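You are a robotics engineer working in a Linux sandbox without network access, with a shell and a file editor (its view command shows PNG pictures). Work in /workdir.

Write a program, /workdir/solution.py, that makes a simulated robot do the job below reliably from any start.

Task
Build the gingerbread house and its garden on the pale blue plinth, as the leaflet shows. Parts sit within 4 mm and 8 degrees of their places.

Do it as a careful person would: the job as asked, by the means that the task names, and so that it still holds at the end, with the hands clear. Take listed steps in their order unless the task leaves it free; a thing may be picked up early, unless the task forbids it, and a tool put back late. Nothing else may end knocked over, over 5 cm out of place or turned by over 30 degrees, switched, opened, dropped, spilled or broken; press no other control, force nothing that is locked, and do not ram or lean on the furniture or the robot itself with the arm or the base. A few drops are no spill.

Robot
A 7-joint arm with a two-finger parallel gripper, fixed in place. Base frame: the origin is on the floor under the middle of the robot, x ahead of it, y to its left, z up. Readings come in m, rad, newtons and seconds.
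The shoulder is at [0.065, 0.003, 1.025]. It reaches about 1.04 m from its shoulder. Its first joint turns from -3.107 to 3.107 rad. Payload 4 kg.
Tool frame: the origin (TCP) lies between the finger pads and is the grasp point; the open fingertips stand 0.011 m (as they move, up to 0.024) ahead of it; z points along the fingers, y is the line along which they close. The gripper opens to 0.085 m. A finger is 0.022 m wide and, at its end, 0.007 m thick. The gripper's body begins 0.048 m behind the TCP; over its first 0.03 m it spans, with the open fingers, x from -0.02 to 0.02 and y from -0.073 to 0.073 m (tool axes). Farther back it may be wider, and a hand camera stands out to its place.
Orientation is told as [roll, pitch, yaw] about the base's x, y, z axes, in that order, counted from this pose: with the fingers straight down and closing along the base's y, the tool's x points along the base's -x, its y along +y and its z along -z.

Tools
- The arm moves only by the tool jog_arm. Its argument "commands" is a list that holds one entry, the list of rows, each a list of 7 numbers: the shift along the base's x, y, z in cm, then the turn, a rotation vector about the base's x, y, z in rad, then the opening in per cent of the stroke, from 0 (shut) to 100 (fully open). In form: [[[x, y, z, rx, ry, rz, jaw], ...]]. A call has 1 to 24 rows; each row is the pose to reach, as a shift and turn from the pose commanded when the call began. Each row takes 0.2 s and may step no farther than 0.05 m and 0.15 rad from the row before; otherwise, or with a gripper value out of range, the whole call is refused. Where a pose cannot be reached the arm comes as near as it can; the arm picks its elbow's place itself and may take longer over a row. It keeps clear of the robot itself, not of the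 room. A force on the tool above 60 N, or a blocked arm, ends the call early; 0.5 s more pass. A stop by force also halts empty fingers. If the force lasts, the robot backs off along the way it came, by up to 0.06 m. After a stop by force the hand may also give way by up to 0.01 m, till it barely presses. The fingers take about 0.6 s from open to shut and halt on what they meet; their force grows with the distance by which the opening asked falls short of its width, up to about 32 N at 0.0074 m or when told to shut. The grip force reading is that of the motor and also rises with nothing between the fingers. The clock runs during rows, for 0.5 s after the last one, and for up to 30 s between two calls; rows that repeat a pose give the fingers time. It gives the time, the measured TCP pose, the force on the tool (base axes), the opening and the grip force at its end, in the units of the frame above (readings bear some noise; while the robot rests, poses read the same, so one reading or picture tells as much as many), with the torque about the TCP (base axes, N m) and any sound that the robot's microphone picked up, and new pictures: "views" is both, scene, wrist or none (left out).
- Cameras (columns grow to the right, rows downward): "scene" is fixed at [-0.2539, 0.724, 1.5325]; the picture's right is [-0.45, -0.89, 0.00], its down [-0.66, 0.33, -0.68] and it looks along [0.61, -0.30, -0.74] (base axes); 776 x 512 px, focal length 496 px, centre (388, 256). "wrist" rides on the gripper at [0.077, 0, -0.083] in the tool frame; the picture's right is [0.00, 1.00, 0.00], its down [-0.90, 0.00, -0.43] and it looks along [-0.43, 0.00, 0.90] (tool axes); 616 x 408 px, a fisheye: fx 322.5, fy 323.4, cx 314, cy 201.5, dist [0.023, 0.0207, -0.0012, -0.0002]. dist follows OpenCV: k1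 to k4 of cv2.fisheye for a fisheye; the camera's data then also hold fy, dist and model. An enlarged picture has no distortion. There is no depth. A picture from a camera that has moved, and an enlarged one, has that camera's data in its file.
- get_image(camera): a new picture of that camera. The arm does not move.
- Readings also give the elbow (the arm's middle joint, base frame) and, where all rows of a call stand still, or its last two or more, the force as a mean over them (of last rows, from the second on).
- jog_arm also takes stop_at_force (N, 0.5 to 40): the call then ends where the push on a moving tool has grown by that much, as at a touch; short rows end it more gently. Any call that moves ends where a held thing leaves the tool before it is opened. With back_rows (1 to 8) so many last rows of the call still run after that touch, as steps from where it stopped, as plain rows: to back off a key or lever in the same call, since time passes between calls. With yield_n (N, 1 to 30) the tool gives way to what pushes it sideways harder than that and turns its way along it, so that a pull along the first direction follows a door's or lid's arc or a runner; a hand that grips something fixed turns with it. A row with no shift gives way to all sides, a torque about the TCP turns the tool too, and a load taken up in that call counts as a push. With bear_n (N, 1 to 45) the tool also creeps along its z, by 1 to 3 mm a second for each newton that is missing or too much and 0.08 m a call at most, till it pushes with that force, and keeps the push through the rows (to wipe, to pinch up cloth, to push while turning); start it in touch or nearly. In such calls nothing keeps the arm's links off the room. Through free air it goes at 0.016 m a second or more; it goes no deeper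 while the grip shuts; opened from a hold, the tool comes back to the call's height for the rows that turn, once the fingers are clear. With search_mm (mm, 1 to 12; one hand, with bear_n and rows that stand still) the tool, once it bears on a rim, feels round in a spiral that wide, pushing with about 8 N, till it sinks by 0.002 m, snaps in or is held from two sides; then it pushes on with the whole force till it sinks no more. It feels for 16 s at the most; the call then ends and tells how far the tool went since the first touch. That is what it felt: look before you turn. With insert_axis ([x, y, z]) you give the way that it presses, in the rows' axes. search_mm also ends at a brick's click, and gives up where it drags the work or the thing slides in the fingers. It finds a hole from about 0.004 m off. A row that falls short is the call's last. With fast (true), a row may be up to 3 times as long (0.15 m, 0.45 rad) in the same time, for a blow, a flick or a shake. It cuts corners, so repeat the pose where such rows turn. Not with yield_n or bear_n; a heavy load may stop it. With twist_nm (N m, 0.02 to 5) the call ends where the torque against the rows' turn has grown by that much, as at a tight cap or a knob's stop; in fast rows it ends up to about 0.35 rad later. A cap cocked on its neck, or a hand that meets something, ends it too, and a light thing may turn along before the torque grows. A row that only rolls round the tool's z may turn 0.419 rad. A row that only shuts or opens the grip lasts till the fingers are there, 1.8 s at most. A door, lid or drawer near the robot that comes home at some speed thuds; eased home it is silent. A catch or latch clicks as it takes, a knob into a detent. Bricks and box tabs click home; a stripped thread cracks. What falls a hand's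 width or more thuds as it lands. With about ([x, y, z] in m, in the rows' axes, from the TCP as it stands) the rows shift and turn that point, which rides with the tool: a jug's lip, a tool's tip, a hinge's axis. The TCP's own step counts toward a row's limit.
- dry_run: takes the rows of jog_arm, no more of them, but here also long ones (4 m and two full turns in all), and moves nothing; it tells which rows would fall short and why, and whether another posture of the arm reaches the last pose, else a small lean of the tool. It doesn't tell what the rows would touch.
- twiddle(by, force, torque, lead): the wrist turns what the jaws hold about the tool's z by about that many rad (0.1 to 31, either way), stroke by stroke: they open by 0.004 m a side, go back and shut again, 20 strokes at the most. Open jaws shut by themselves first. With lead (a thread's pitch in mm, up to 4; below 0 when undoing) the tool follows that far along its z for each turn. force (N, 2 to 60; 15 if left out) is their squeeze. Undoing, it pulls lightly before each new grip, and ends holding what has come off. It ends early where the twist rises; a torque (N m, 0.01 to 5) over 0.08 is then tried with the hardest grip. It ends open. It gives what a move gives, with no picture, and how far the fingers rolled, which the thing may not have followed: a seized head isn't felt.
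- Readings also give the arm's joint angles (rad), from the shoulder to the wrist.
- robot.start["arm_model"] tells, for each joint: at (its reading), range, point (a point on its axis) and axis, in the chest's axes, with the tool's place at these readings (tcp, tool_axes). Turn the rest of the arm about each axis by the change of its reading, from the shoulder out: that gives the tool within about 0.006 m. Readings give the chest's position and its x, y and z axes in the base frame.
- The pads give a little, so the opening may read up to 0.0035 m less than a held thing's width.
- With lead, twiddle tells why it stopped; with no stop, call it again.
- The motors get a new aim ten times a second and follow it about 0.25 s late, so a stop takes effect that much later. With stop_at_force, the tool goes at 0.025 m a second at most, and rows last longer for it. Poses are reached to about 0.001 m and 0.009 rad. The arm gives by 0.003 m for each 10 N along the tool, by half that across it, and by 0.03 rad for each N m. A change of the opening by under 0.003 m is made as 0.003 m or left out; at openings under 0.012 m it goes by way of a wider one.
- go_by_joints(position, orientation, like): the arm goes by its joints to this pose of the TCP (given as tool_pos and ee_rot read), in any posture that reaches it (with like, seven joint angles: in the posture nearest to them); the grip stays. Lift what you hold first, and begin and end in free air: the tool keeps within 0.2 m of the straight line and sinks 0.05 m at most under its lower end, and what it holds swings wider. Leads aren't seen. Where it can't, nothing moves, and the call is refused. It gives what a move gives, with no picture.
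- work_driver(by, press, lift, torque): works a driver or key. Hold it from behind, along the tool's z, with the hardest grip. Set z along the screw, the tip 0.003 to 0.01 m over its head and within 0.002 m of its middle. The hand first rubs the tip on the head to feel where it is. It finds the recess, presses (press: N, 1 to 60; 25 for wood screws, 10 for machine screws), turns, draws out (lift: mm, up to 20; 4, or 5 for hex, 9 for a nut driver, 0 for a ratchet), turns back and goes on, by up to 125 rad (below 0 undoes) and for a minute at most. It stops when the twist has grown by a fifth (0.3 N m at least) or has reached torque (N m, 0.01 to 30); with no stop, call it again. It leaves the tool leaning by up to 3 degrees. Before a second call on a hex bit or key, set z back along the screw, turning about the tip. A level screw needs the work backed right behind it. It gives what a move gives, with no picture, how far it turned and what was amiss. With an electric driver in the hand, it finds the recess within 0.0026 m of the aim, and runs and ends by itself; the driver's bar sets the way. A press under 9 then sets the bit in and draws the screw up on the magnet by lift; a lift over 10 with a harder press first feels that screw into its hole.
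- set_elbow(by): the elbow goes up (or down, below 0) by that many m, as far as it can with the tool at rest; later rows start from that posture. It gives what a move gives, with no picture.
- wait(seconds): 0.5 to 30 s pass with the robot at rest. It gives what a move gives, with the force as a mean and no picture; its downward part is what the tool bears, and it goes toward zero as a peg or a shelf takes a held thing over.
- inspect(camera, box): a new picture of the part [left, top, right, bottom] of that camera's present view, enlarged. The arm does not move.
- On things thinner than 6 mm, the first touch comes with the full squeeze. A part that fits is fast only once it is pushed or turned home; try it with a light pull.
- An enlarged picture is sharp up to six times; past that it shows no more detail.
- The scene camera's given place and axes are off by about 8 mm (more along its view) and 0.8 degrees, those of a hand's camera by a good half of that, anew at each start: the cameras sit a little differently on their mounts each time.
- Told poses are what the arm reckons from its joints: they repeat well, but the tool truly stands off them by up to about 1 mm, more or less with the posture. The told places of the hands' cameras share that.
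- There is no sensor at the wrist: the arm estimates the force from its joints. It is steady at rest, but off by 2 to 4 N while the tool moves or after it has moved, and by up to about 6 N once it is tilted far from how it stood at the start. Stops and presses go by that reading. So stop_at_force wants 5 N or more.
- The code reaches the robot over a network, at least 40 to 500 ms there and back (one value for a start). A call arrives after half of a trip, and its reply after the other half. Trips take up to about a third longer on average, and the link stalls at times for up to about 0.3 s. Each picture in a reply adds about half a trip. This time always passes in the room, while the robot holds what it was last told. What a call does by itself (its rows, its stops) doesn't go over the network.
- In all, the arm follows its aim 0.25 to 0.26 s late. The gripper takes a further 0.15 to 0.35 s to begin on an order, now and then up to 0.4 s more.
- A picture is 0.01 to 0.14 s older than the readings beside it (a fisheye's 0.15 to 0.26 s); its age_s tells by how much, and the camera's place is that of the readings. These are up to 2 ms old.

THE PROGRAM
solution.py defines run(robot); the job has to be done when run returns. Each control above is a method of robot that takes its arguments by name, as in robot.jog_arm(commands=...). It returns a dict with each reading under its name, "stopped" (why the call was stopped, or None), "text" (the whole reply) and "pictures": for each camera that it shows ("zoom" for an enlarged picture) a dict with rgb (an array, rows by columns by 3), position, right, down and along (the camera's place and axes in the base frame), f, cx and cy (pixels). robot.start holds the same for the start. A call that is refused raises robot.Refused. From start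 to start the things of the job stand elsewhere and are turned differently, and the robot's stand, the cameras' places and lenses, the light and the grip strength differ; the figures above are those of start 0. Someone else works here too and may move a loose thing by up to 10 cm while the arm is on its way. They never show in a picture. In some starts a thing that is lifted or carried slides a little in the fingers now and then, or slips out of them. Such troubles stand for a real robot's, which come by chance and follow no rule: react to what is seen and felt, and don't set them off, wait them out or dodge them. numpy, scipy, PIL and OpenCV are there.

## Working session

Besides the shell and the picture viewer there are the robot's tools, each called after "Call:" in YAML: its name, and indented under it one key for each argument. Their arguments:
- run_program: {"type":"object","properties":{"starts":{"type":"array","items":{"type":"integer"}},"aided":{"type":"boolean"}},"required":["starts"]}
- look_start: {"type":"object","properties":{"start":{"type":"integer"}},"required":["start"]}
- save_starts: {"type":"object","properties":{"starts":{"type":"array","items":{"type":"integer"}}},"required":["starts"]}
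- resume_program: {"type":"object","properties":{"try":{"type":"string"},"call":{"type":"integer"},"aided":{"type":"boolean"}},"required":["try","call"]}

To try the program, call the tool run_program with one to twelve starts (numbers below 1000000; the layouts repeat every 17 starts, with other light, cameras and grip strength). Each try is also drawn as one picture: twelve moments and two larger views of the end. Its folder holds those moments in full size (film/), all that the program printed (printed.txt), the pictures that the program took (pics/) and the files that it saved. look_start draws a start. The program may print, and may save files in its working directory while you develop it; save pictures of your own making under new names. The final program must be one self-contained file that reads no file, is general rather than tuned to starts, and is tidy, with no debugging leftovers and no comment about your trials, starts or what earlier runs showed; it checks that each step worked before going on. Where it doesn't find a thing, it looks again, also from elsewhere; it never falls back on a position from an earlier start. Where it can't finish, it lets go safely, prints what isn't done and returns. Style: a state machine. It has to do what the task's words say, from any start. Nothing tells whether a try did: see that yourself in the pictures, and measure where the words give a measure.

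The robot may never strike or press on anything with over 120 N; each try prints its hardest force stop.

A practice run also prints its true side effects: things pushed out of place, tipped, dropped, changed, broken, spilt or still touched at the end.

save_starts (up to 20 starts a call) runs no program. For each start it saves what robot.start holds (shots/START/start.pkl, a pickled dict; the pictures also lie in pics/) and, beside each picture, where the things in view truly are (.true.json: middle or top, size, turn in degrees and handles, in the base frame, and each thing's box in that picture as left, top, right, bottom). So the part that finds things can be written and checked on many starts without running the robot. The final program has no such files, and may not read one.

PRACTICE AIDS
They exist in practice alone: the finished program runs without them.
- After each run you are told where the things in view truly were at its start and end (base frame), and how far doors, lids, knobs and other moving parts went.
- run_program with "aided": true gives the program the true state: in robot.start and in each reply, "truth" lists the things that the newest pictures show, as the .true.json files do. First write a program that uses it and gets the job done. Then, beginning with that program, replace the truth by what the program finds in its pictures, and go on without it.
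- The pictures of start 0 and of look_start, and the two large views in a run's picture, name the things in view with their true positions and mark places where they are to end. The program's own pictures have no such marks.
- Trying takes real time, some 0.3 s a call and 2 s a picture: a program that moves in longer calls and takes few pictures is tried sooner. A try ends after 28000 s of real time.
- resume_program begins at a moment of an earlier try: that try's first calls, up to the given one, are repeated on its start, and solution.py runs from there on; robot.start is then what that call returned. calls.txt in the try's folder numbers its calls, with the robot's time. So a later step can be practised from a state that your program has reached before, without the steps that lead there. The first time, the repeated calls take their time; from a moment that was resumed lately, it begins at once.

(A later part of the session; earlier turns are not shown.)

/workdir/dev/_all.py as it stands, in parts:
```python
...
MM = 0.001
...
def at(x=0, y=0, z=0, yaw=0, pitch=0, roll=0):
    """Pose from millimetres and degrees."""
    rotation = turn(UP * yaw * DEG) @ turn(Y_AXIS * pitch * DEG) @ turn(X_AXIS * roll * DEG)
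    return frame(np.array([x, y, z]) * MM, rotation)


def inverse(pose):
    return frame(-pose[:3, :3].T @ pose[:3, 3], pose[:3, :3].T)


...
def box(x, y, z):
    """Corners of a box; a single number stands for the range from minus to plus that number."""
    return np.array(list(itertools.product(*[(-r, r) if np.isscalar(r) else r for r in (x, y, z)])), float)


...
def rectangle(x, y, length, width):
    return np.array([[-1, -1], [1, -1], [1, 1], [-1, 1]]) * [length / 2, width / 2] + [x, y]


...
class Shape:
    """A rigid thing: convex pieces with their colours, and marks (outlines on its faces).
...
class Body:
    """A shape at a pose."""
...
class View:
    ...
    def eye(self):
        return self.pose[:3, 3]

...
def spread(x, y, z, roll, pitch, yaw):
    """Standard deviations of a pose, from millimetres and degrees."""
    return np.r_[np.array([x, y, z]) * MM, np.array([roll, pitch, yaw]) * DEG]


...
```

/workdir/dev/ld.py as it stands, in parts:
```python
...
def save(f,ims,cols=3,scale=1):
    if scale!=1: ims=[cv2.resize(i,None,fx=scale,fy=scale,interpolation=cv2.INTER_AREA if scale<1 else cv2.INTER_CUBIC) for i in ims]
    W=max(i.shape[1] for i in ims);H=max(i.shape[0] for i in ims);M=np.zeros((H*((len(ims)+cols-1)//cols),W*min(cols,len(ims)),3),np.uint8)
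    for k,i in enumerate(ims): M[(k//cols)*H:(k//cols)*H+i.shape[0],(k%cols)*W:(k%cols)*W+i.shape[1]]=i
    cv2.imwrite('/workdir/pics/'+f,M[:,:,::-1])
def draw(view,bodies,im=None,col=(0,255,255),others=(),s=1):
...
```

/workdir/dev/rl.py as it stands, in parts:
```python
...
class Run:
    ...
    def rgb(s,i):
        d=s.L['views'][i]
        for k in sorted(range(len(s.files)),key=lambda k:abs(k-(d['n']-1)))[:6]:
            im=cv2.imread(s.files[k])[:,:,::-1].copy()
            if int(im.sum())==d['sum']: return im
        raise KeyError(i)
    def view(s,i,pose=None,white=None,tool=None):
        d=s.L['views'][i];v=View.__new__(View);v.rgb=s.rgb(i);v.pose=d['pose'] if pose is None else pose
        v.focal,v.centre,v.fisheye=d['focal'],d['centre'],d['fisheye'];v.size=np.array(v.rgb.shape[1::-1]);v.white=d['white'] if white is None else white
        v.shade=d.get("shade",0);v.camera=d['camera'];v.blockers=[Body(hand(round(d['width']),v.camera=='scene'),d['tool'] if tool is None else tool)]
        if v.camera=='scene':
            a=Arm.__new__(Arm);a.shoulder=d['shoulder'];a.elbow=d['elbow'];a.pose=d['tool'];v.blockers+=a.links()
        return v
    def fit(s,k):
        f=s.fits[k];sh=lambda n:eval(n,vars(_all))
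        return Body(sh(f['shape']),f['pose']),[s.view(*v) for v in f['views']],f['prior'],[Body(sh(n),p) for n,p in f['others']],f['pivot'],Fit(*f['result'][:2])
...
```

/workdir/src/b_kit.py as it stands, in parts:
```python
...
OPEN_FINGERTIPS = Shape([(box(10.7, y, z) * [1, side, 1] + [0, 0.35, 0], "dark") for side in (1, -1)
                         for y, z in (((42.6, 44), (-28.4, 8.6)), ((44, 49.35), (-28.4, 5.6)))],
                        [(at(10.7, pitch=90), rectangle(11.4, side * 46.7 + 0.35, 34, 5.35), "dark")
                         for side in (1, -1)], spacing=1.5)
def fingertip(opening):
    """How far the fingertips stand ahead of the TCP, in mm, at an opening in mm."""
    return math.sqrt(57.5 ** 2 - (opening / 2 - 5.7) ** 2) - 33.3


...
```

```bash
cd /workdir && for f in dev/x_brk.py dev/x_brk2.py dev/x_brk3.py dev/x_grip.py; do echo "## $f"; cat $f; done; grep -l "broken" runs/*/printed.txt | head; for d in runs/*; do if grep -q "x_brk\|BRK" $d/solution.py 2>/dev/null; then echo $d; fi; done
```

```text
## dev/x_brk.py
_parts0=parts_in_order
TODO=('right fence','left fence','door','figure','right dark tree half','right wall')
def parts_in_order():
    P=_parts0()
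    for p in P: p.done = p.name not in TODO
    return P
def _pl(self,part):
    def work_out(grasp, least):
        pick=self.pick(part,part.pose,grasp,45-least)
        return pick and Plan(least+pick.cost,grasp,pick,Place(0,part.pose,[],(),None,0),False)
    return cheapest([(g.cost,functools.partial(work_out,g)) for g in part.kind.grasps])
Planner.plan=_pl
Builder.survey=lambda self,views=():self.choose
Builder.review=lambda self:None
def _g(self):
    a=self.arm; p=self.part; broken=False
    for o in (6.5,6.35,6.15,6.15,6.15,6.0,5.85,5.7,5.5,5.3,5.0,4.6,4.2,3.6,3.0,2.0):
        s=f'SWEEP {p.name} {o}: '
        for k in range(5 if o>5.4 else 2):
            t=CUR['time'];a.grip(o); s+=f' {a.width:.1f}/{a.squeeze:.1f}/{CUR["time"]-t:.1f}'
            broken=a.width>7.6 or a.width<5.5 or a.squeeze>(7-o)*4.4+9
            a.grip(19.5)
            if broken: break
        say(s)
        if broken: say('SWEEP BROKEN');break
    a.move(shifted(a.aim,70*MM*UP)); p.done=True; p.pose=None
    return self.choose
Builder.grip=_g
Bench.topmost=lambda self,part:part
## dev/x_brk2.py
_parts0=parts_in_order
TODO=('right fence','left fence','door','figure','right dark tree half','right wall','left wall','left dark tree half')
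def parts_in_order():
    P=_parts0()
    for p in P: p.done = p.name not in TODO
    return P
def _pl(self,part):
    def work_out(grasp, least):
        pick=self.pick(part,part.pose,grasp,45-least)
        return pick and Plan(least+pick.cost,grasp,pick,Place(0,part.pose,[],(),None,0),False)
    return cheapest([(g.cost,functools.partial(work_out,g)) for g in part.kind.grasps])
Planner.plan=_pl
Builder.survey=lambda self,views=():self.choose
Builder.review=lambda self:None
Bench.topmost=lambda self,part:part
def _g(self):
    a=self.arm; p=self.part; broken=False; base=a.aim; sg=1 if TODO.index(p.name)%2 else -1
    for y in (0,.5,1,1.5,2,2.5,3):
        a.move(base@at(y=sg*y),speed=.02);a.rest()
        s=f'SWEEP {p.name} {sg*y} ({(inverse(base)@a.pose)[1,3]/MM:.1f}): '
        for k in range(4):
            o=6.15;a.grip(o); s+=f' {a.width:.1f}/{a.squeeze:.1f}/F{a.force@a.pose[:3,1]:.1f}'
            broken=a.width>7.6 or a.width<5.5 or a.squeeze>(7-o)*4.4+9
            a.grip(19.5)
            if broken: break
        say(s)
        if broken: say('SWEEP BROKEN');break
    a.move(shifted(a.aim,70*MM*UP)); p.done=True; p.pose=None
    return self.choose
Builder.grip=_g
## dev/x_brk3.py
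_parts0=parts_in_order
TODO=('right fence','figure','right dark tree half','door gable')
def parts_in_order():
    P=_parts0()
    for p in P: p.done = p.name not in TODO
    return P
def _pl(self,part):
    def work_out(grasp, least):
        pick=self.pick(part,part.pose,grasp,45-least)
        return pick and Plan(least+pick.cost,grasp,pick,Place(0,part.pose,[],(),None,0),False)
    return cheapest([(g.cost,functools.partial(work_out,g)) for g in part.kind.grasps])
Planner.plan=_pl
Builder.survey=lambda self,views=():self.choose
Builder.review=lambda self:None
Bench.topmost=lambda self,part:part
def _g(self):
    a=self.arm; p=self.part; broken=False; base=a.aim
    for y in (0,1.2,-1.2,0,1.5,-1.5):
        a.move(base@at(y=y),speed=.02);a.rest()
        for n in range(4):
            a.grip(11.5+abs(y)); tight=a.width<11.2+abs(y); a.grip(19.5)
            if tight: break
        s=f'SWEEP {p.name[:11]:11} {y:4}: '
        for o in (6.5,6.45,6.4,6.35,6.3,6.25):
            a.grip(o); s+=f' {a.width:.1f}/{a.squeeze:.1f}'
            broken=a.width>8.2 or a.width<5.5 or a.squeeze>12
            a.grip(13)
            if broken: break
        say(s);a.grip(19.5)
        if broken: say('SWEEP BROKEN');break
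    a.move(shifted(a.aim,70*MM*UP)); p.done=True; p.pose=None
    return self.choose
Builder.grip=_g
## dev/x_grip.py
_parts0=parts_in_order
def parts_in_order():
    P=_parts0()
    for p in P: p.done = p.name not in ('purple gumdrop','right candy stick','left roof panel','chimney')
    return P
def _g(self):
    a=self.arm; w=self.plan.grasp.width; say('SWEEP',self.part.name,w)
    for d in (0.3,0.5,0.7,0.9,1.1,1.3,1.5,1.7,2.0):
        s=f'SWEEP {d}:'
        for k in range(3):
            a.grip(w-d); s+=f' {a.width:.1f}/{a.squeeze:.1f}'
            a.grip(w+6+k*.37)
        say(s)
    a.grip(w+12); a.move(shifted(a.aim,60*MM*UP)); self.part.done=True
    return self.choose
Builder.grip=_g
def _pl(self,part):
    def work_out(grasp, least):
        pick=self.pick(part,grasp,100-least)
        return pick and Plan(least+pick.cost,grasp,pick,Place(0,part.pose,[],None,0),(),False)
    return cheapest([(g.cost,functools.partial(work_out,g)) for g in part.kind.grasps])
Planner.plan=_pl
```

```bash
cd /workdir && cat dev/rl.py; cat dev/lg.py | head -50; ls runs/051_start136/pics | sed -n 55,90p
```

```text
from ld import *
import _all
class Run:
    def __init__(s,name):
        s.dir=glob.glob(f'/workdir/runs/{name}*')[0];s.L=pickle.load(open(s.dir+'/log.pkl','rb'))
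        s.files=[f for f in sorted(glob.glob(s.dir+'/pics/*.png'),key=lambda f:int(os.path.basename(f).split('_')[0])) if not os.path.basename(f).startswith('000_')]
        s.kit=s.L['snaps'][-1]['kit'] if s.L['snaps'] else None;s.fits=s.L['fits']
    def rgb(s,i):
        d=s.L['views'][i]
        for k in sorted(range(len(s.files)),key=lambda k:abs(k-(d['n']-1)))[:6]:
            im=cv2.imread(s.files[k])[:,:,::-1].copy()
            if int(im.sum())==d['sum']: return im
        raise KeyError(i)
    def view(s,i,pose=None,white=None,tool=None):
        d=s.L['views'][i];v=View.__new__(View);v.rgb=s.rgb(i);v.pose=d['pose'] if pose is None else pose
        v.focal,v.centre,v.fisheye=d['focal'],d['centre'],d['fisheye'];v.size=np.array(v.rgb.shape[1::-1]);v.white=d['white'] if white is None else white
        v.shade=d.get("shade",0);v.camera=d['camera'];v.blockers=[Body(hand(round(d['width']),v.camera=='scene'),d['tool'] if tool is None else tool)]
        if v.camera=='scene':
            a=Arm.__new__(Arm);a.shoulder=d['shoulder'];a.elbow=d['elbow'];a.pose=d['tool'];v.blockers+=a.links()
        return v
    def fit(s,k):
        f=s.fits[k];sh=lambda n:eval(n,vars(_all))
        return Body(sh(f['shape']),f['pose']),[s.view(*v) for v in f['views']],f['prior'],[Body(sh(n),p) for n,p in f['others']],f['pivot'],Fit(*f['result'][:2])
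def show(d): return f"{(d[:3]/MM).round(1)}{(d[3:]/DEG).round(1)}"
def label(im,t): cv2.putText(im,t,(4,16),0,.5,(0,0,0),3);cv2.putText(im,t,(4,16),0,.5,(255,255,255),1);return im
def rect(v,plane,x0,x1,y0,y1,s=6,grid=10,outl=()):
    xs=np.arange(x0*s,x1*s)/s*MM;ys=np.arange(y1*s,y0*s,-1)/s*MM
    im=v.flattened(v.rgb,plane,xs,ys)[0].copy()
    for x in range(-200,200,grid):
        for y in range(-200,200,grid): cv2.drawMarker(im,(int((x-x0)*s),int((y1-y)*s)),(255,255,255) if x and y else (0,255,255),cv2.MARKER_CROSS,5)
    for o in outl: cv2.polylines(im,[((np.array(o)-[x0,y1])*[s,-s]*16).astype(np.int32)],True,(0,255,255),1,cv2.LINE_AA,4)
    return im
if __name__=='__main__':
    R=Run(sys.argv[1]);ims=[];o=dict(a.split('=') for a in sys.argv[2:] if '=' in a)
    for k in [int(a) for a in sys.argv[2:] if '=' not in a]:
        b,V,prior,O,pv,r=R.fit(k)
        for v in V:
            im=v.rgb.copy()
            if o.get('p'): im=draw(v,[b],im,(255,0,255),O)
            if not o.get('raw'): im=draw(v,[Body(b.shape,r.pose)],im,(0,255,255),O)
            if o.get('h'): im=draw(v,v.blockers[:1],im,(255,255,0)) 
            sc=int(o.get('s',440))/max(im.shape[:2]);ims.append(label(cv2.resize(im,None,fx=sc,fy=sc,interpolation=cv2.INTER_AREA),f'{k} {R.fits[k]["who"]} q{r.quality:.2f}'))
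    save('m.png',ims,int(o.get('c',4 if len(ims)>6 else 3 if len(ims)!=4 else 2)))
from ld import *
def mkview(d):
    v=View.__new__(View); v.rgb=cv2.imdecode(d['png'],1); v.pose=d['pose'];v.focal=d['focal'];v.centre=d['centre'];v.fisheye=d['fisheye']
    v.size=np.array(v.rgb.shape[1::-1]);v.white=d.get('white');v.matches={};v.tag=d['tag'];v.tool=d['tool'];v.width=d['width']
    v.scene=np.linalg.norm(v.pose[:3,3]-d['tool'][:3,3])>.13
    v.blockers=[Body(hand(round(d['width']),bool(v.scene)),d['tool'])]
    if v.scene:
        a=Arm.__new__(Arm);a.shoulder=np.array([.06,0,1.025]);a.elbow=d['elbow'];a.pose=d['tool'];v.blockers+=a.links()
    return v
def survey(folder):
    L=pickle.load(open(folder+'/log.pkl','rb'));V=[mkview(d) for d in L['views']]
    for v in V:
        if v.tag=='cal': v.pose=v.pose@L['err']
    return L['kit'],V
def surveys():
    return {int(f.split('start')[1]):f for f in sorted(glob.glob('/workdir/runs/01[2-4]_start*'))}
RACKED=[(DOOR_GABLE,55,235,-1),(WINDOW_GABLE,100,235,-1),(WALL,55,360,-1),(WALL,100,360,-1),(DARK_TREE,10,285,-1),(DARK_TREE,10,370,-1),(DOOR,10,200,-1),(FIGURE,-35,200,-1),(FENCE,-35,285,-1),(FENCE,-35,370,-1),(CANDY,-110,380,-1),(CANDY,-110,330,-1),(LIGHT_TREE,-120,-200,-17),(LIGHT_TREE,-120,-285,-17)]
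def racked(kit): return [Body(s,kit@at(x,y,z,-90)) for s,x,y,z in RACKED]
KIT12=frame([.5,.12,.743]); ERR12=motion(np.array([-.7,-3.6,5,-2,-5,-3])*MM)
def old(run,n):
    f=glob.glob(f'/workdir/runs/{run:03d}_start12/pics/{n:03d}_*.png')[0]; v=View(pic(f))
    v.scene=v.rgb.shape[1]==776
    if not v.scene: v.pose=v.pose@ERR12
    return v
def balanced(f):
    kit,V=survey(f);B=racked(kit);PL=Body(PLINTH,kit)
    sc=[v for v in V if v.scene]
    g=placed(kit,np.array(list(itertools.product(range(-100,101,10),range(-130,131,10),[0])))*MM)
    def white(vs): return np.median(np.vstack([v.sample(v.logs,v.project(g[v.sees(g,B)])[None])[0] for v in vs]),0)
    w=white([v for v in V if v.tag=='cal'])
    for v in V: v.white=w
    w=white(sc[-1:])
    for v in sc: v.white=w
    r=fit(PL,sc[-1:],spread(20,20,20,1,1,1),B);r=fit(Body(PLINTH,r.pose),sc[-1:],spread(3,3,3,1,1,1),B)
    for v in sc: v.pose=kit@inverse(r.pose)@v.pose
    w=white(sc[-1:])
    for v in sc: v.white=w
    return kit,V,B
084_zoom.json
084_zoom.png
085_zoom.json
085_zoom.png
090_zoom.json
090_zoom.png
091_zoom.json
091_zoom.png
100_zoom.json
100_zoom.png
103_zoom.json
103_zoom.png
109_wrist.json
109_wrist.png
110_zoom.json
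110_zoom.png
111_zoom.json
111_zoom.png
115_wrist.json
115_wrist.png
116_zoom.json
116_zoom.png
117_zoom.json
117_zoom.png
122_wrist.json
122_wrist.png
123_zoom.json
123_zoom.png
124_zoom.json
124_zoom.png
127_wrist.json
127_wrist.png
128_zoom.json
128_zoom.png
129_zoom.json
129_zoom.png
```

```bash
cd /workdir/dev && python rl.py 051_start136 45 46 47 c=2 s=600; cd ..; grep -h "SWEEP" runs/*/log.txt | grep -v "^SWEEP [0-9]" | wc -l; grep -l SWEEP runs/*/log.txt; for f in $(grep -l "SWEEP BROKEN" runs/*/log.txt); do echo $f; grep -B3 "SWEEP BROKEN" $f | cut -c1-160; done
```

```text
225
runs/018_start26/log.txt
runs/018_start30/log.txt
runs/018_start31/log.txt
runs/021_start34/log.txt
runs/021_start36/log.txt
runs/022_start34/log.txt
runs/031_start82/log.txt
runs/032_start82/log.txt
runs/033_start82/log.txt
runs/034_start82/log.txt
runs/035_start75/log.txt
runs/035_start77/log.txt
runs/035_start79/log.txt
runs/035_start80/log.txt
runs/038_start66/log.txt
runs/039_start66/log.txt
runs/043_start45/log.txt
runs/043_start82/log.txt
runs/038_start66/log.txt
   STOPPED jog_arm stopped in row 3: the held thing left the tool; the commanded pose is  [0.1577, 0.6268, 0.7968] [-0.2, -0.3, -1.0] 0.0 5.3
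SWEEP right wall 5.3:  6.0/0.0/2.7 6.0/0.1/1.7
SWEEP right wall 5.0:  4.0/0.0/1.7
SWEEP BROKEN
--
SWEEP right dark tree half 5.85:  6.8/4.2/1.7 6.8/4.8/1.7 6.8/3.9/1.7 6.8/4.3/1.7 6.8/4.4/1.9
   ask 5.7 -> 8.8/22.9
SWEEP right dark tree half 5.7:  8.8/22.9/2.2
SWEEP BROKEN
--
SWEEP door 5.5:  6.8/5.7/1.6 6.8/5.0/1.6 6.8/5.4/1.6 6.8/5.2/1.7 6.8/5.1/1.7
   ask 5.3 -> 7.2/34.8
SWEEP door 5.3:  7.2/34.8/1.7
SWEEP BROKEN
--
SWEEP figure 5.85:  6.8/3.9/1.8 6.8/4.5/1.6 6.8/4.8/1.6 6.8/3.8/1.6 6.8/3.4/1.6
   ask 5.7 -> 6.8/35.1
SWEEP figure 5.7:  6.8/35.1/1.8
SWEEP BROKEN
--
SWEEP right fence 5.5:  6.8/4.3/1.6 6.8/4.9/1.8 6.8/5.0/1.6 6.8/4.7/1.6 6.8/4.5/1.6
   ask 5.3 -> 6.8/36.6
SWEEP right fence 5.3:  6.8/36.6/1.9
SWEEP BROKEN
--
SWEEP left fence 5.5:  6.8/5.2/1.7 6.8/4.7/1.8 6.8/4.9/1.7 6.8/4.4/1.9 6.8/5.2/1.7
   ask 5.3 -> 6.8/36.1
SWEEP left fence 5.3:  6.8/36.1/1.8
SWEEP BROKEN
runs/039_start66/log.txt
   ask 6.2 -> 7.2/4.3
   ask 6.2 -> 12.8/26.5
SWEEP right dark tree half -2.5 (-2.5):  7.2/4.2/F2.4 7.2/4.3/F2.8 12.8/26.5/F0.7
SWEEP BROKEN
--
   ask 6.2 -> 7.2/4.2
   ask 6.2 -> 9.2/22.4
SWEEP left dark tree half 2.5 (2.1):  7.2/4.3/F-3.2 7.2/4.2/F-2.1 9.2/22.4/F-0.1
SWEEP BROKEN
--
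   ask 6.2 -> 7.2/2.7
   ask 6.2 -> 7.2/33.3
SWEEP figure 2 (1.6):  7.2/3.6/F-3.7 7.2/4.3/F-3.2 7.2/2.7/F-1.8 7.2/33.3/F-2.1
SWEEP BROKEN
runs/043_start82/log.txt
   ask 6.3 -> 7.6/2.1
   ask 6.3 -> 6.8/16.5
SWEEP right fence -1.2:  7.2/2.0 7.2/2.1 7.2/1.3 7.6/2.1 6.8/16.5
SWEEP BROKEN
```

View /workdir/pics/m.png

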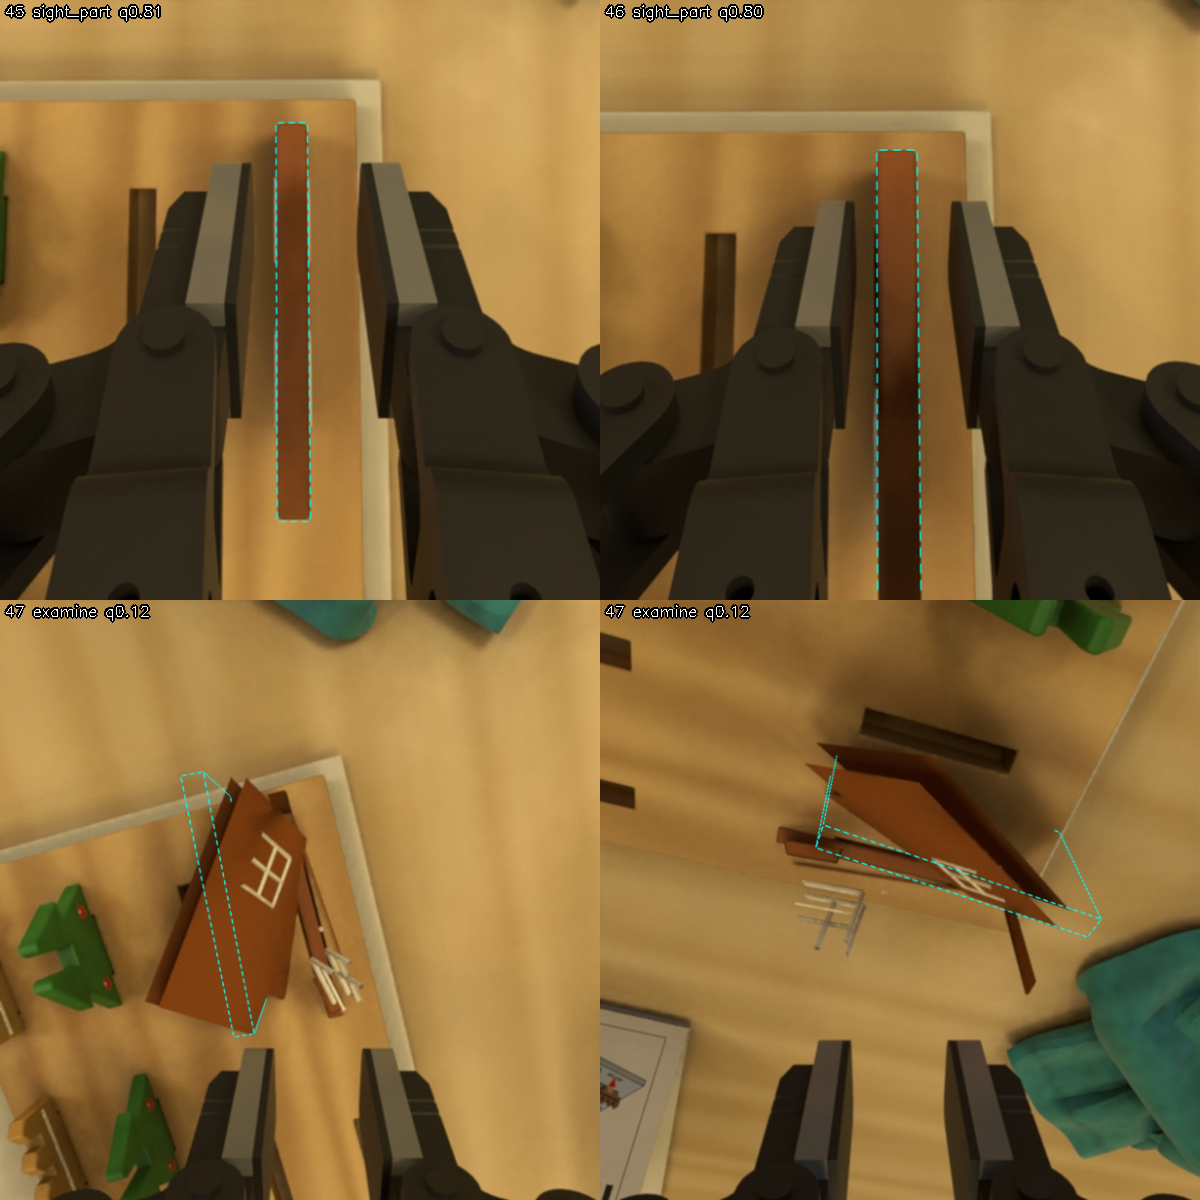

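```bash
cd /workdir/dev && cat > t59.py <<'E'
from rl import *
R=Run('051_start136');ims=[]
for k,f in enumerate(R.fits):
    if f['state']=='grip':
        b,V,prior,O,pv,r=R.fit(k);v=V[0];tool=v.blockers[0].pose
        L=inverse(tool)@r.pose
        print(k,f['shape'],'plate in tool',(L[:3,3]/MM).round(2),L[:3,1].round(3),'cam in tool',((inverse(tool)@v.pose)[:3,3]/MM).round(2),R.L['views'][f['views'][0][0]]['width'])
        w=R.L['views'][f['views'][0][0]]['width']
        im=draw(v,[Body(b.shape,r.pose)],v.rgb.copy(),(0,255,255),O)
        tips=Shape([(box(11,(w/2,w/2+7),(fingertip(w)-38,fingertip(w)))*[1,s,1],'dark') for s in (1,-1)])
        im=draw(v,[Body(tips,tool)],im,(255,255,0))
        print(im.shape)
        ims.append(im[int(im.shape[0]*.15):int(im.shape[0]*.8),int(im.shape[1]*.25):int(im.shape[1]*.75)])
ims=[cv2.resize(i,(600,780)) for i in ims]
save('m.png',ims[-2:],2)
E
python t59.py; grep -h SWEEP ../runs/043_start*/log.txt | cut -c1-120
```

```text
13 DOOR_GABLE plate in tool [12.98 -0.23 86.23] [-0.002 -1.    -0.005] cam in tool [ 73.73  -1.76 -81.32] 20.400000000000002
(616, 616, 3)
24 WINDOW_GABLE plate in tool [-23.33   0.34  83.63] [0.004 1.    0.   ] cam in tool [ 74.51  -0.86 -81.15] 19.900000000000002
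(616, 616, 3)
35 WALL plate in tool [-18.22   0.27  47.91] [-0.001 -1.    -0.001] cam in tool [ 74.69  -0.87 -81.51] 19.5
(616, 616, 3)
46 WALL plate in tool [-37.98   0.15  34.94] [ 0.001 -1.    -0.003] cam in tool [ 74.35  -0.68 -81.05] 19.5
(616, 616, 3)
SWEEP door gable     0:  6.8/1.2 6.8/4.0 6.8/4.8 7.2/0.0 6.8/0.6 6.8/3.2
SWEEP door gable   1.2:  6.8/4.9 7.2/0.0 6.8/1.1 7.2/3.3 7.2/5.0 7.2/5.7
SWEEP door gable  -1.2:  7.2/0.1 6.8/0.7 6.8/3.3 6.8/4.9 6.8/5.3 6.8/5.6
SWEEP door gable     0:  7.2/0.1 6.8/1.4 6.8/3.9 6.8/5.1 6.8/5.5 7.2/0.0
SWEEP door gable   1.5:  7.2/2.2 7.2/3.3 7.2/5.0 7.2/4.9 7.2/5.6 7.2/6.3
SWEEP door gable  -1.5:  7.2/0.1 7.2/1.0 7.2/3.6 6.8/4.7 6.8/5.1 6.8/5.7
SWEEP right dark     0:  7.2/0.0 6.8/0.9 6.8/3.5 6.8/4.3 6.8/4.9 6.8/4.9
SWEEP right dark   1.2:  7.2/5.2 6.8/4.8 6.8/4.8 7.2/4.9 6.8/4.8 6.8/5.0
SWEEP right dark  -1.2:  6.8/4.8 6.8/4.6 6.8/4.5 6.8/4.9 6.8/5.0 6.8/4.6
SWEEP right dark     0:  6.8/5.2 6.8/5.0 6.8/4.9 6.8/4.6 6.8/4.7 6.8/5.1
SWEEP right dark   1.5:  7.2/4.6 7.2/4.3 6.8/4.0 7.2/5.3 7.2/4.7 6.8/4.5
SWEEP right dark  -1.5:  7.2/4.4 6.8/4.9 6.8/4.4 6.8/4.3 6.8/4.8 6.8/4.6
SWEEP figure         0:  6.8/5.1 6.8/4.6 6.8/4.9 6.8/4.3 6.8/4.2 6.8/4.7
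SWEEP figure       1.2:  6.8/4.5 6.8/4.3 6.8/4.4 6.8/4.4 6.8/4.4 6.8/4.6
SWEEP figure      -1.2:  7.2/4.5 7.2/5.0 7.2/4.0 6.8/4.2 6.8/4.2 6.8/4.7
SWEEP figure         0:  6.8/4.4 6.8/4.3 6.8/4.8 6.8/4.7 6.8/4.7 6.8/4.2
SWEEP figure       1.5:  7.2/4.3 6.8/4.4 6.8/4.7 6.8/3.9 6.8/4.1 6.8/4.6
SWEEP figure      -1.5:  7.2/4.3 7.2/4.4 7.2/4.4 7.2/4.2 7.2/3.8 7.2/4.6
SWEEP right fence    0:  6.8/4.1 6.8/4.9 6.8/5.1 6.8/4.8 6.8/5.4 6.8/4.7
SWEEP right fence  1.2:  6.8/5.6 6.8/4.9 6.8/5.3 6.8/4.6 6.8/5.1 6.8/5.0
SWEEP right fence -1.2:  7.2/5.3 6.8/5.0 6.8/5.4 6.8/4.8 6.8/4.8 6.8/5.1
SWEEP right fence    0:  6.8/4.9 6.8/5.2 6.8/5.2 6.8/4.8 6.8/4.7 6.8/4.7
SWEEP right fence  1.5:  6.8/4.9 6.8/4.6 6.8/5.7 6.8/4.8 6.8/5.3 6.8/5.1
SWEEP right fence -1.5:  6.8/5.2 6.8/5.0 6.8/5.5 6.8/5.1 6.8/5.5 6.8/4.9
SWEEP door gable     0:  6.8/0.2 7.2/1.5 6.8/1.9 7.2/2.7 6.8/2.0 6.8/2.0
SWEEP door gable   1.2:  7.2/2.4 6.8/1.9 6.8/2.3 6.8/2.2 6.8/2.1 6.8/2.3
SWEEP door gable  -1.2:  7.2/2.1 7.2/2.1 7.2/1.8 7.2/2.6 7.2/1.6 7.2/2.3
SWEEP door gable     0:  6.8/2.2 6.8/2.1 6.8/2.0 6.8/2.1 6.8/1.9 6.8/1.8
SWEEP door gable   1.5:  6.8/2.5 6.8/2.3 6.8/2.1 6.8/1.7 6.8/2.1 6.8/2.6
SWEEP door gable  -1.5:  7.2/2.1 7.2/2.0 7.2/1.4 7.2/1.8 7.2/1.9 7.2/1.6
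SWEEP right dark     0:  6.8/1.8 6.8/1.9 6.8/2.1 6.8/1.4 6.8/2.3 6.8/2.2
SWEEP right dark   1.2:  6.8/2.4 6.8/1.5 6.8/1.9 6.8/1.9 6.8/1.4 6.8/2.4
SWEEP right dark  -1.2:  7.2/2.2 6.8/1.9 6.8/2.2 6.8/2.4 6.8/1.5 6.8/2.0
SWEEP right dark     0:  6.8/1.6 6.8/1.7 6.8/2.2 6.8/2.1 6.8/1.9 6.8/2.5
SWEEP right dark   1.5:  6.8/2.6 6.8/2.1 6.8/2.1 6.8/2.0 6.8/1.6 6.8/1.7
SWEEP right dark  -1.5:  7.2/2.7 7.2/1.6 7.2/1.4 7.2/1.4 7.2/0.9 7.2/2.4
SWEEP figure         0:  6.8/0.6 6.8/1.3 6.8/2.0 6.8/1.9 6.8/1.7 6.8/2.1
SWEEP figure       1.2:  6.8/1.9 6.8/1.5 6.8/2.0 6.8/2.0 6.8/1.8 6.8/2.0
SWEEP figure      -1.2:  7.2/1.9 7.2/1.0 7.2/1.8 7.2/1.2 7.2/2.0 7.2/1.7
SWEEP figure         0:  6.8/2.5 6.8/1.6 6.8/1.9 6.8/1.7 6.8/2.0 6.8/1.5
SWEEP figure       1.5:  7.2/2.0 6.8/1.9 6.8/1.4 6.8/1.6 6.8/2.1 6.8/2.0
SWEEP figure      -1.5:  7.2/2.3 7.2/1.3 7.2/1.5 7.2/1.5 7.2/2.4 7.2/1.9
SWEEP right fence    0:  6.8/1.8 6.8/2.6 6.8/2.5 6.8/2.0 6.8/2.4 6.8/2.0
SWEEP right fence  1.2:  6.8/2.2 6.8/1.8 6.8/2.5 6.8/2.2 6.8/2.0 6.8/2.0
SWEEP right fence -1.2:  7.2/2.0 7.2/2.1 7.2/1.3 7.6/2.1 6.8/16.5
SWEEP BROKEN
```

View /workdir/pics/m.png

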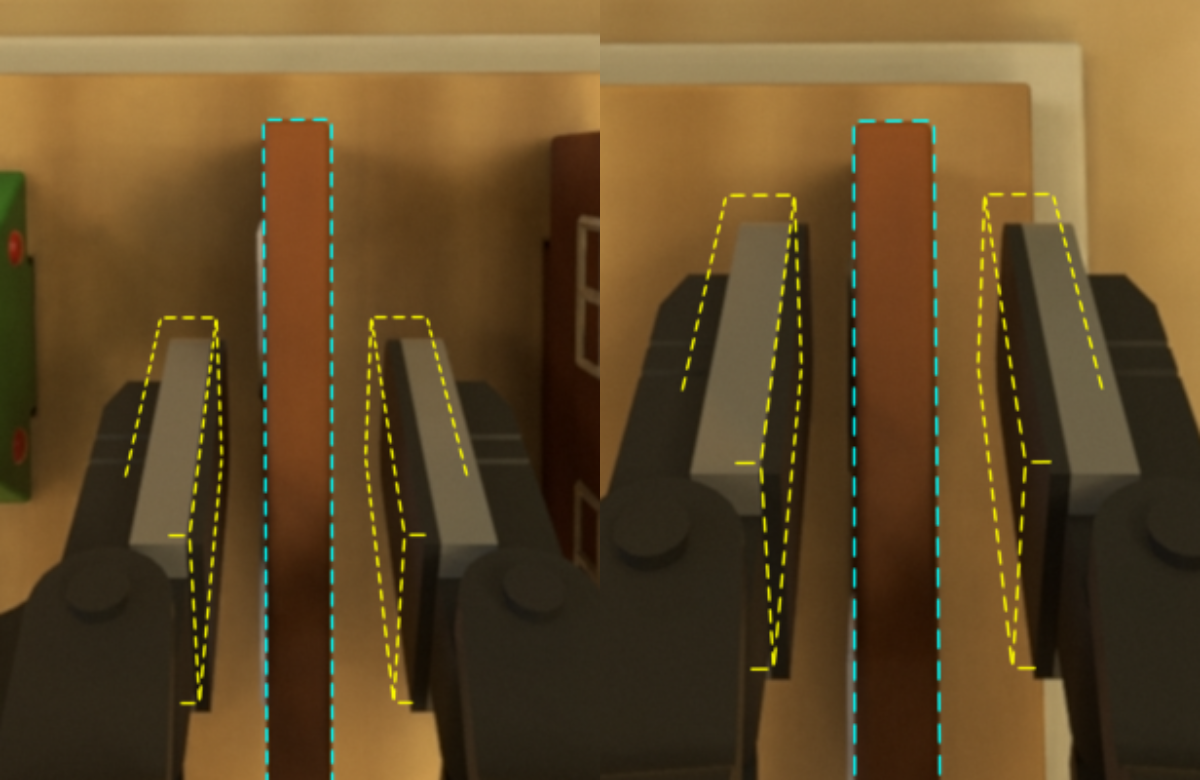

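```bash
cd /workdir/dev && cat > t60.py <<'E'
from rl import *
def tipshape(w):
    h=w/2; tip=fingertip(w)-2.3
    return Shape([(box(10.7, y, z) * [1, side, 1], "dark") for side in (1, -1)
                         for y, z in (((h+.1, h+1.5), (tip-37, tip)), ((h+1.5, h+6.85), (tip-37, tip-3)))],
                        [(at(10.7, pitch=90), rectangle(20-tip, side * (h+4.2), 34, 5.35), "dark") for side in (1, -1)], spacing=1.5)
for d in sorted(sum([glob.glob(f'/workdir/runs/{p}_*') for p in sys.argv[1:]],[])):
    R=Run(os.path.basename(d))
    if not R.L['snaps']: continue
    S=R.L['snaps'][0]; st=R.L['start']
    err=S['errors']['wrist']
    out=[];out2=[]
    for k,f in enumerate(R.fits):
        if f['who']=='calibrate' and (not out or f['views'][0][0]!=last):
            last=f['views'][0][0]; v=R.view(last); dd=R.L['views'][last]
            if not out: mount=inverse(dd['tool'])@dd['pose']
            v.pose=mount@err; v.blockers=[]; v.white=None
            r=fit(Body(OPEN_FINGERTIPS,np.eye(4)),[v],spread(1.5,1.5,1.5,.01,.01,.01))
            out.append(r.pose[:3,3]/MM+[0,.35,0])
        if f['state']=='grip' and len(out2)<6:
            i=f['views'][0][0]; v=R.view(i); dd=R.L['views'][i]
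            if dd['width']>24: continue
            v.pose=inverse(dd['tool'])@dd['pose']; v.blockers=[]; v.white=None
            r=fit(Body(tipshape(dd['width']),np.eye(4)),[v],spread(1.,1.5,1.,.01,.01,.01))
            out2.append(r.pose[1,3]/MM)
    out=np.array(out)
    print(os.path.basename(d),'open y',out[:,1].round(1),'x',out[:,0].round(1),'z',np.median(out[:,2]).round(1),' grip y',np.round(out2,1),flush=True)
E
python t60.py 051 048 044
```

```text
044_start100 open y [-0.  -0.1 -0.1 -0.1 -0. ] x [-0.2 -0.2 -0.2 -0.2 -0.2] z -0.0  grip y [-0.2  0.2 -0.  -0.2 -0.1 -0.3]
044_start101 open y [0.5 0.5 0.5 0.5 0.5] x [-0.1 -0.1 -0.2 -0.2 -0.1] z -0.0  grip y [0.7 0.6 0.3 0.2 0.5 1. ]
044_start102 open y [0.3 0.3 0.2 0.3 0.3] x [-0.3 -0.3 -0.3 -0.2 -0.3] z -0.1  grip y [0.9 0.2 0.4 0.3 0.1 0.1]
044_start103 open y [0.4 0.4 0.4 0.4 0.4] x [0.4 0.4 0.4 0.4 0.4] z 0.3  grip y [0.6 0.7 0.8 0.5 0.6 0.3]
044_start104 open y [0.6 0.6 0.5 0.5 0.5] x [0.2 0.2 0.2 0.3 0.3] z -0.2  grip y [0.6 0.4 0.8 1.  0.6 0.8]
044_start92 open y [0.3 0.3 0.3 0.3 0.3] x [0.3 0.2 0.2 0.3 0.3] z 0.1  grip y [-0.   0.8 -0.1 -0.1  1.   0.8]
044_start93 open y [0.3 0.3 0.2 0.2 0.2] x [0.3 0.3 0.3 0.3 0.3] z 0.4  grip y [0.5 1.2 0.6 0.5 0.5 1.2]
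044_start94 open y [-0.6 -0.5 -0.6 -0.6 -0.6] x [0.2 0.2 0.2 0.2 0.2] z 0.2  grip y [0.8 0.3 0.4 0.1 0.5 0.5]
044_start95 open y [0.3 0.3 0.3 0.3 0.3] x [0.2 0.2 0.1 0.2 0.2] z 0.4  grip y [0.9 0.5 0.8 0.5 0.1 0.7]
044_start96 open y [1.1 1.1 1.1 1.1 1.1] x [0.2 0.1 0.1 0.2 0.2] z 0.1  grip y [0.5 0.1 0.1 1.3 0.5 0.5]
044_start98 open y [0.1 0.1 0.1 0.2 0.2] x [-0.2 -0.2 -0.2 -0.2 -0.2] z 0.1  grip y [0.5 0.6 0.5 0.7 0.7 0.5]
044_start99 open y [0.1 0.1 0.  0.1 0. ] x [-0.1 -0.1 -0.1 -0.1 -0.1] z 0.3  grip y [0.5 0.6 0.1 0.4 0.4 0.5]
048_start117 open y [0.1 0.1 0.1 0.2 0.1] x [0.1 0.  0.1 0.  0. ] z -0.2  grip y [0.3 0.  0.2 0.2 0.3 0.6]
048_start118 open y [0.1 0.2 0.2 0.2 0.1] x [0.6 0.6 0.6 0.6 0.6] z 0.1  grip y [ 0.3  0.8  0.2 -0.1  0.4]
048_start119 open y [0.8 0.9 0.9 0.9 0.8] x [0.  0.  0.  0.1 0. ] z 0.4  grip y [0.1 0.7 0.8 0.7 0.1 0.2]
048_start120 open y [0.5 0.5 0.5 0.6 0.5] x [0.7 0.7 0.7 0.7 0.7] z -0.2  grip y [0.8 0.2 0.2 0.3 0.9 0.2]
048_start121 open y [0.5 0.5 0.5 0.5 0.5] x [-0.3 -0.3 -0.3 -0.3 -0.3] z -0.2  grip y [1.  0.1 0.7 0.7 0.7 0.7]
048_start122 open y [0.2 0.2 0.2 0.2 0.2] x [0.4 0.4 0.4 0.4 0.4] z 0.3  grip y [0.5 0.5 0.4 0.4 0.2 0.5]
048_start123 open y [-0.1 -0.1 -0.1 -0.1 -0.1] x [0. 0. 0. 0. 0.] z 0.1  grip y [ 0.6  0.7 -0.   0.3  0.9  0.3]
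048_start124 open y [0.4 0.5 0.4 0.4 0.4] x [-0.6 -0.7 -0.6 -0.7 -0.7] z -0.2  grip y [0.7 0.7 0.8 0.6 0.8 0.8]
048_start125 open y [0.2 0.2 0.2 0.2 0.2] x [-0.2 -0.2 -0.3 -0.2 -0.2] z 0.0  grip y [0.2 0.  0.3 0.7 0.4 0. ]
048_start126 open y [0.2 0.2 0.2 0.2 0.2] x [0.2 0.2 0.2 0.2 0.2] z 0.1  grip y [0.4 0.6 0.1 0.1 0.2 0. ]
048_start128 open y [1.1 1.1 1.  1.  1. ] x [0.5 0.5 0.5 0.6 0.5] z -0.1  grip y [1.  1.2 1.1 1.1 1.3 1.1]
051_start129 open y [0.8 0.8 0.8 0.8 0.8] x [-0.1 -0.1 -0.1 -0.1 -0.1] z -0.1  grip y [0.5 0.7 0.8 0.8 0.6 1. ]
051_start130 open y [0.5 0.5 0.5 0.5 0.5] x [0.5 0.4 0.4 0.5 0.5] z 0.2  grip y [0.4 0.5 0.4 0.4 0.5 0.4]
051_start131 open y [0.1 0.1 0.1 0.1 0.1] x [0.4 0.4 0.4 0.4 0.4] z 0.1  grip y [0.4 0.5 0.2 0.1 0.4 0.3]
051_start132 open y [0.2 0.2 0.3 0.2 0.2] x [0.1 0.1 0.1 0.1 0.1] z -0.2  grip y [0.8 0.8 0.7 0.6 0.9 0.5]
051_start133 open y [0.7 0.6 0.6 0.6 0.6] x [-0.1 -0.  -0.  -0.  -0.1] z 0.3  grip y [ 0.5  0.9 -0.  -0.   1.   0.6]
051_start134 open y [0.6 0.6 0.6 0.6 0.6] x [0.6 0.6 0.6 0.6 0.6] z 0.2  grip y [0.3 0.2 0.5 0.3 0.1 0.2]
051_start135 open y [ 0.  0. -0.  0. -0.] x [-0.6 -0.6 -0.6 -0.6 -0.6] z -0.4  grip y [0.8 0.6 0.5 0.3 0.7 0.4]
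051_start136 open y [0.8 0.8 0.8 0.8 0.8] x [ 0.   0.  -0.   0.1 -0. ] z 0.1  grip y [0.1 1.5 1.4 1.6]
051_start137 open y [-0.  -0.  -0.1 -0.  -0. ] x [0.6 0.6 0.6 0.6 0.6] z 0.0  grip y [0.6 0.1 0.  0.4 0.7 0.4]
051_start138 open y [0.  0.  0.  0.1 0.1] x [-0.1 -0.1 -0.1 -0.1 -0.1] z -0.4  grip y [0.2 0.6 0.1 0.1 0.2 0.7]
051_start144 open y [1.  1.  1.1 1.1 1.1] x [0.6 0.5 0.5 0.5 0.5] z -0.1  grip y [0.8 0.3 1.  0.7 1.1 0.7]
051_start152 open y [0.1 0.1 0.1 0.1 0.1] x [0.3 0.3 0.3 0.3 0.3] z 0.2  grip y [ 0.1  0.1  0.2  0.1  0.2 -0.2]
```

```bash
cd /workdir/dev && cat > t61.py <<'E'
from rl import *
R=Run(sys.argv[1]);S=R.L['snaps'][0];err=S['errors']['wrist']
st=R.L['start'];m0=None
for i,d in enumerate(R.L['views'][:int(sys.argv[2])]):
    if d['camera']!='wrist':continue
    M=inverse(d['tool'])@d['pose']
    print(i,d['state'],d['call'],d['fisheye'] is None,(M[:3,3]/MM).round(2),(d['tool'][:3,3]).round(3),d['tool'][:3,2].round(2),d['tool'][:3,1].round(2))
E
python t61.py 051_start136 75; cat ../runs/051_start136/pics/129_zoom.json
```

```text
1 calibrate 6 False [ 77.08  -0.04 -83.37] [0.409 0.445 0.95 ] [-0.15  0.1  -0.98] [ 0.59  0.81 -0.  ]
2 calibrate 9 False [ 76.92   0.65 -83.25] [0.33  0.468 0.919] [ 0.34 -0.12 -0.93] [ 0.31  0.95 -0.  ]
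3 calibrate 13 False [ 77.21  -0.01 -83.62] [0.416 0.451 0.936] [ 0.02  0.02 -1.  ] [ 0.78 -0.62 -0.  ]
4 calibrate 17 False [ 77.09  -0.3  -83.49] [0.401 0.451 0.937] [ 0.14 -0.11 -0.98] [-0.63 -0.78  0.  ]
5 calibrate 20 False [ 76.32  -0.34 -83.24] [0.456 0.363 0.918] [-0.19  0.31 -0.93] [-0.86 -0.52  0.  ]
6 survey 23 False [ 74.24  -1.82 -81.37] [0.219 0.64  1.002] [-0.02  0.02 -1.  ] [-0.65 -0.76  0.  ]
7 survey 28 False [ 73.44  -0.9  -81.27] [0.068 0.632 0.981] [ 0.25  0.09 -0.96] [-0.34  0.94 -0.  ]
9 survey 32 False [ 74.53  -0.83 -81.24] [0.617 0.249 1.001] [ 0.01 -0.02 -1.  ] [0.86 0.5  0.  ]
10 survey 37 False [ 74.01  -1.4  -81.34] [0.692 0.186 1.001] [-0.02  0.01 -1.  ] [-0.34 -0.94 -0.  ]
13 reach 42 True [ 73.77  -1.48 -81.2 ] [0.288 0.641 0.875] [-0.14  0.15 -0.98] [-0.71 -0.7  -0.  ]
14 grip 45 True [ 73.73  -1.76 -81.32] [0.286 0.64  0.83 ] [-0.15  0.14 -0.98] [-0.71 -0.7   0.  ]
15 approach 52 False [ 74.06  -1.78 -81.33] [0.403 0.424 0.872] [-0.15  0.14 -0.98] [-0.71 -0.7   0.01]
16 approach 53 True [ 74.08  -1.79 -81.24] [0.403 0.424 0.872] [-0.15  0.14 -0.98] [-0.71 -0.7   0.01]
18 align 58 False [ 73.78  -1.76 -81.44] [0.403 0.423 0.847] [-0.15  0.14 -0.98] [-0.71 -0.71  0.01]
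19 align 59 True [ 73.78  -1.76 -81.44] [0.403 0.423 0.847] [-0.15  0.14 -0.98] [-0.71 -0.71  0.01]
21 insert 64 False [ 73.99  -1.92 -81.08] [0.403 0.423 0.838] [-0.15  0.14 -0.98] [-0.71 -0.71  0.01]
22 insert 65 True [ 73.99  -1.92 -81.08] [0.403 0.423 0.838] [-0.15  0.14 -0.98] [-0.71 -0.71  0.01]
24 insert 69 False [ 73.81  -1.9  -81.33] [0.403 0.424 0.832] [-0.15  0.14 -0.98] [-0.71 -0.71  0.01]
25 insert 70 True [ 73.81  -1.9  -81.33] [0.403 0.424 0.832] [-0.15  0.14 -0.98] [-0.71 -0.71  0.01]
27 check 75 True [ 74.22  -1.83 -81.11] [0.402 0.424 0.876] [-0.15  0.14 -0.98] [-0.71 -0.71  0.01]
29 reach 83 True [ 74.35  -0.99 -81.15] [0.323 0.67  0.874] [-0.26  0.27 -0.93] [0.71 0.7  0.01]
30 grip 86 True [ 74.51  -0.86 -81.15] [0.324 0.668 0.828] [-0.27  0.28 -0.92] [ 0.71  0.7  -0.  ]
31 approach 91 False [ 74.44  -0.8  -81.17] [0.471 0.485 0.871] [-0.26  0.27 -0.93] [0.71 0.7  0.  ]
32 approach 92 True [ 74.44  -0.8  -81.17] [0.471 0.485 0.871] [-0.26  0.27 -0.93] [0.71 0.7  0.  ]
34 align 97 False [ 74.5   -1.01 -81.21] [0.471 0.484 0.846] [-0.28  0.28 -0.92] [0.71 0.7  0.  ]
35 align 98 True [ 74.5   -1.01 -81.21] [0.471 0.484 0.846] [-0.28  0.28 -0.92] [0.71 0.7  0.  ]
37 insert 103 False [ 74.43  -0.91 -81.25] [0.471 0.484 0.837] [-0.27  0.28 -0.92] [0.71 0.7  0.01]
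38 insert 104 True [ 74.47  -0.91 -81.34] [0.471 0.484 0.837] [-0.27  0.28 -0.92] [0.71 0.7  0.01]
40 insert 108 False [ 74.43  -1.05 -81.25] [0.471 0.484 0.829] [-0.27  0.28 -0.92] [0.71 0.7  0.01]
41 insert 109 True [ 74.43  -1.05 -81.25] [0.471 0.484 0.829] [-0.27  0.28 -0.92] [0.71 0.7  0.01]
43 check 114 True [ 74.09  -1.19 -81.17] [0.471 0.484 0.874] [-0.27  0.28 -0.92] [0.71 0.7  0.01]
45 reach 119 True [ 74.44  -1.02 -81.45] [0.197 0.733 0.84 ] [-0.26  0.27 -0.93] [0.71 0.7  0.  ]
46 grip 122 True [ 74.69  -0.87 -81.51] [0.197 0.731 0.795] [-0.26  0.28 -0.92] [0.71 0.7  0.01]
47 approach 129 False [ 74.19  -1.8  -81.42] [0.451 0.44  0.871] [ 0.35  0.13 -0.93] [ 0.34 -0.94 -0.01]
48 approach 130 True [ 74.28  -1.77 -81.38] [0.451 0.44  0.871] [ 0.35  0.13 -0.93] [ 0.34 -0.94 -0.01]
50 align 136 False [ 74.7   -1.37 -81.5 ] [0.463 0.426 0.811] [ 0.27  0.27 -0.92] [ 0.71 -0.71  0.  ]
51 align 137 True [ 74.7   -1.37 -81.5 ] [0.463 0.426 0.811] [ 0.27  0.27 -0.92] [ 0.71 -0.71  0.  ]
53 insert 142 False [ 74.66  -1.3  -80.86] [0.463 0.426 0.803] [ 0.27  0.27 -0.92] [ 0.71 -0.71  0.  ]
54 insert 143 True [ 74.7   -1.3  -80.96] [0.463 0.426 0.803] [ 0.27  0.27 -0.92] [ 0.71 -0.71  0.  ]
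56 insert 147 False [ 74.57  -1.3  -81.01] [0.463 0.426 0.796] [ 0.27  0.27 -0.92] [ 0.71 -0.71  0.  ]
57 insert 148 True [ 74.53  -1.3  -80.92] [0.463 0.426 0.796] [ 0.27  0.27 -0.92] [ 0.71 -0.71  0.  ]
59 check 153 True [ 74.81  -1.34 -81.22] [0.462 0.426 0.84 ] [ 0.28  0.28 -0.92] [ 0.71 -0.71  0.  ]
61 reach 159 True [ 74.24  -0.79 -81.36] [0.219 0.774 0.839] [-0.37  0.38 -0.85] [0.71 0.7  0.  ]
62 grip 162 True [ 74.35  -0.68 -81.05] [0.219 0.773 0.793] [-0.37  0.39 -0.84] [0.71 0.7  0.01]
63 examine 182 True [ 74.29  -1.07 -81.22] [0.246 0.733 0.864] [-0.11  0.2  -0.97] [0.87 0.5  0.  ]
64 examine 185 True [ 73.6   -1.09 -81.19] [0.22  0.75  0.869] [ 0.14  0.23 -0.96] [-0.87  0.5  -0.  ]
65 search 188 False [ 73.91  -1.27 -80.98] [0.192 0.701 0.93 ] [ 0.14  0.23 -0.96] [-0.87  0.5  -0.  ]
66 search 192 False [ 74.5   -1.2  -81.15] [0.224 0.739 0.943] [ 0.04  0.23 -0.97] [ 0.98 -0.17  0.  ]
67 search 195 False [ 73.69  -1.74 -80.87] [0.312 0.695 0.913] [-0.35  0.29 -0.89] [-0.64 -0.77 -0.  ]
68 search 199 False [ 73.64  -1.34 -81.27] [0.69  0.094 0.999] [ 0.01  0.02 -1.  ] [-0.87  0.5   0.  ]
69 search 204 False [ 74.19  -0.96 -81.25] [0.659 0.225 0.98 ] [ 0.13 -0.24 -0.96] [ 0.87  0.5  -0.  ]
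70 search 208 False [ 73.91  -0.79 -81.28] [0.543 0.322 1.   ] [ 0.01 -0.02 -1.  ] [0.86 0.5  0.  ]
71 search 212 False [ 74.16  -1.87 -81.33] [0.608 0.267 1.   ] [-0.02  0.01 -1.  ] [-0.34 -0.94 -0.  ]
72 search 215 False [ 73.96  -1.65 -81.63] [0.456 0.439 1.   ] [-0.02 -0.   -1.  ] [-0. -1.  0.]
73 search 220 False [ 73.95  -1.18 -81.25] [0.376 0.468 1.   ] [ 0.01 -0.01 -1.  ] [ 0.64  0.77 -0.  ]
74 search 224 False [ 73.93  -0.79 -81.18] [0.211 0.595 1.001] [ 0.02 -0.   -1.  ] [ 0.  1. -0.]
{"position": [-0.4693, 0.6228, 1.8687], "right": [-0.2769, -0.9609, 0.0], "down": [-0.7496, 0.216, -0.6256], "along": [0.6011, -0.1732, -0.7801], "f": 3333.8, "cx": 744.0, "cy": 360.8, "age_s": 0.06}
```

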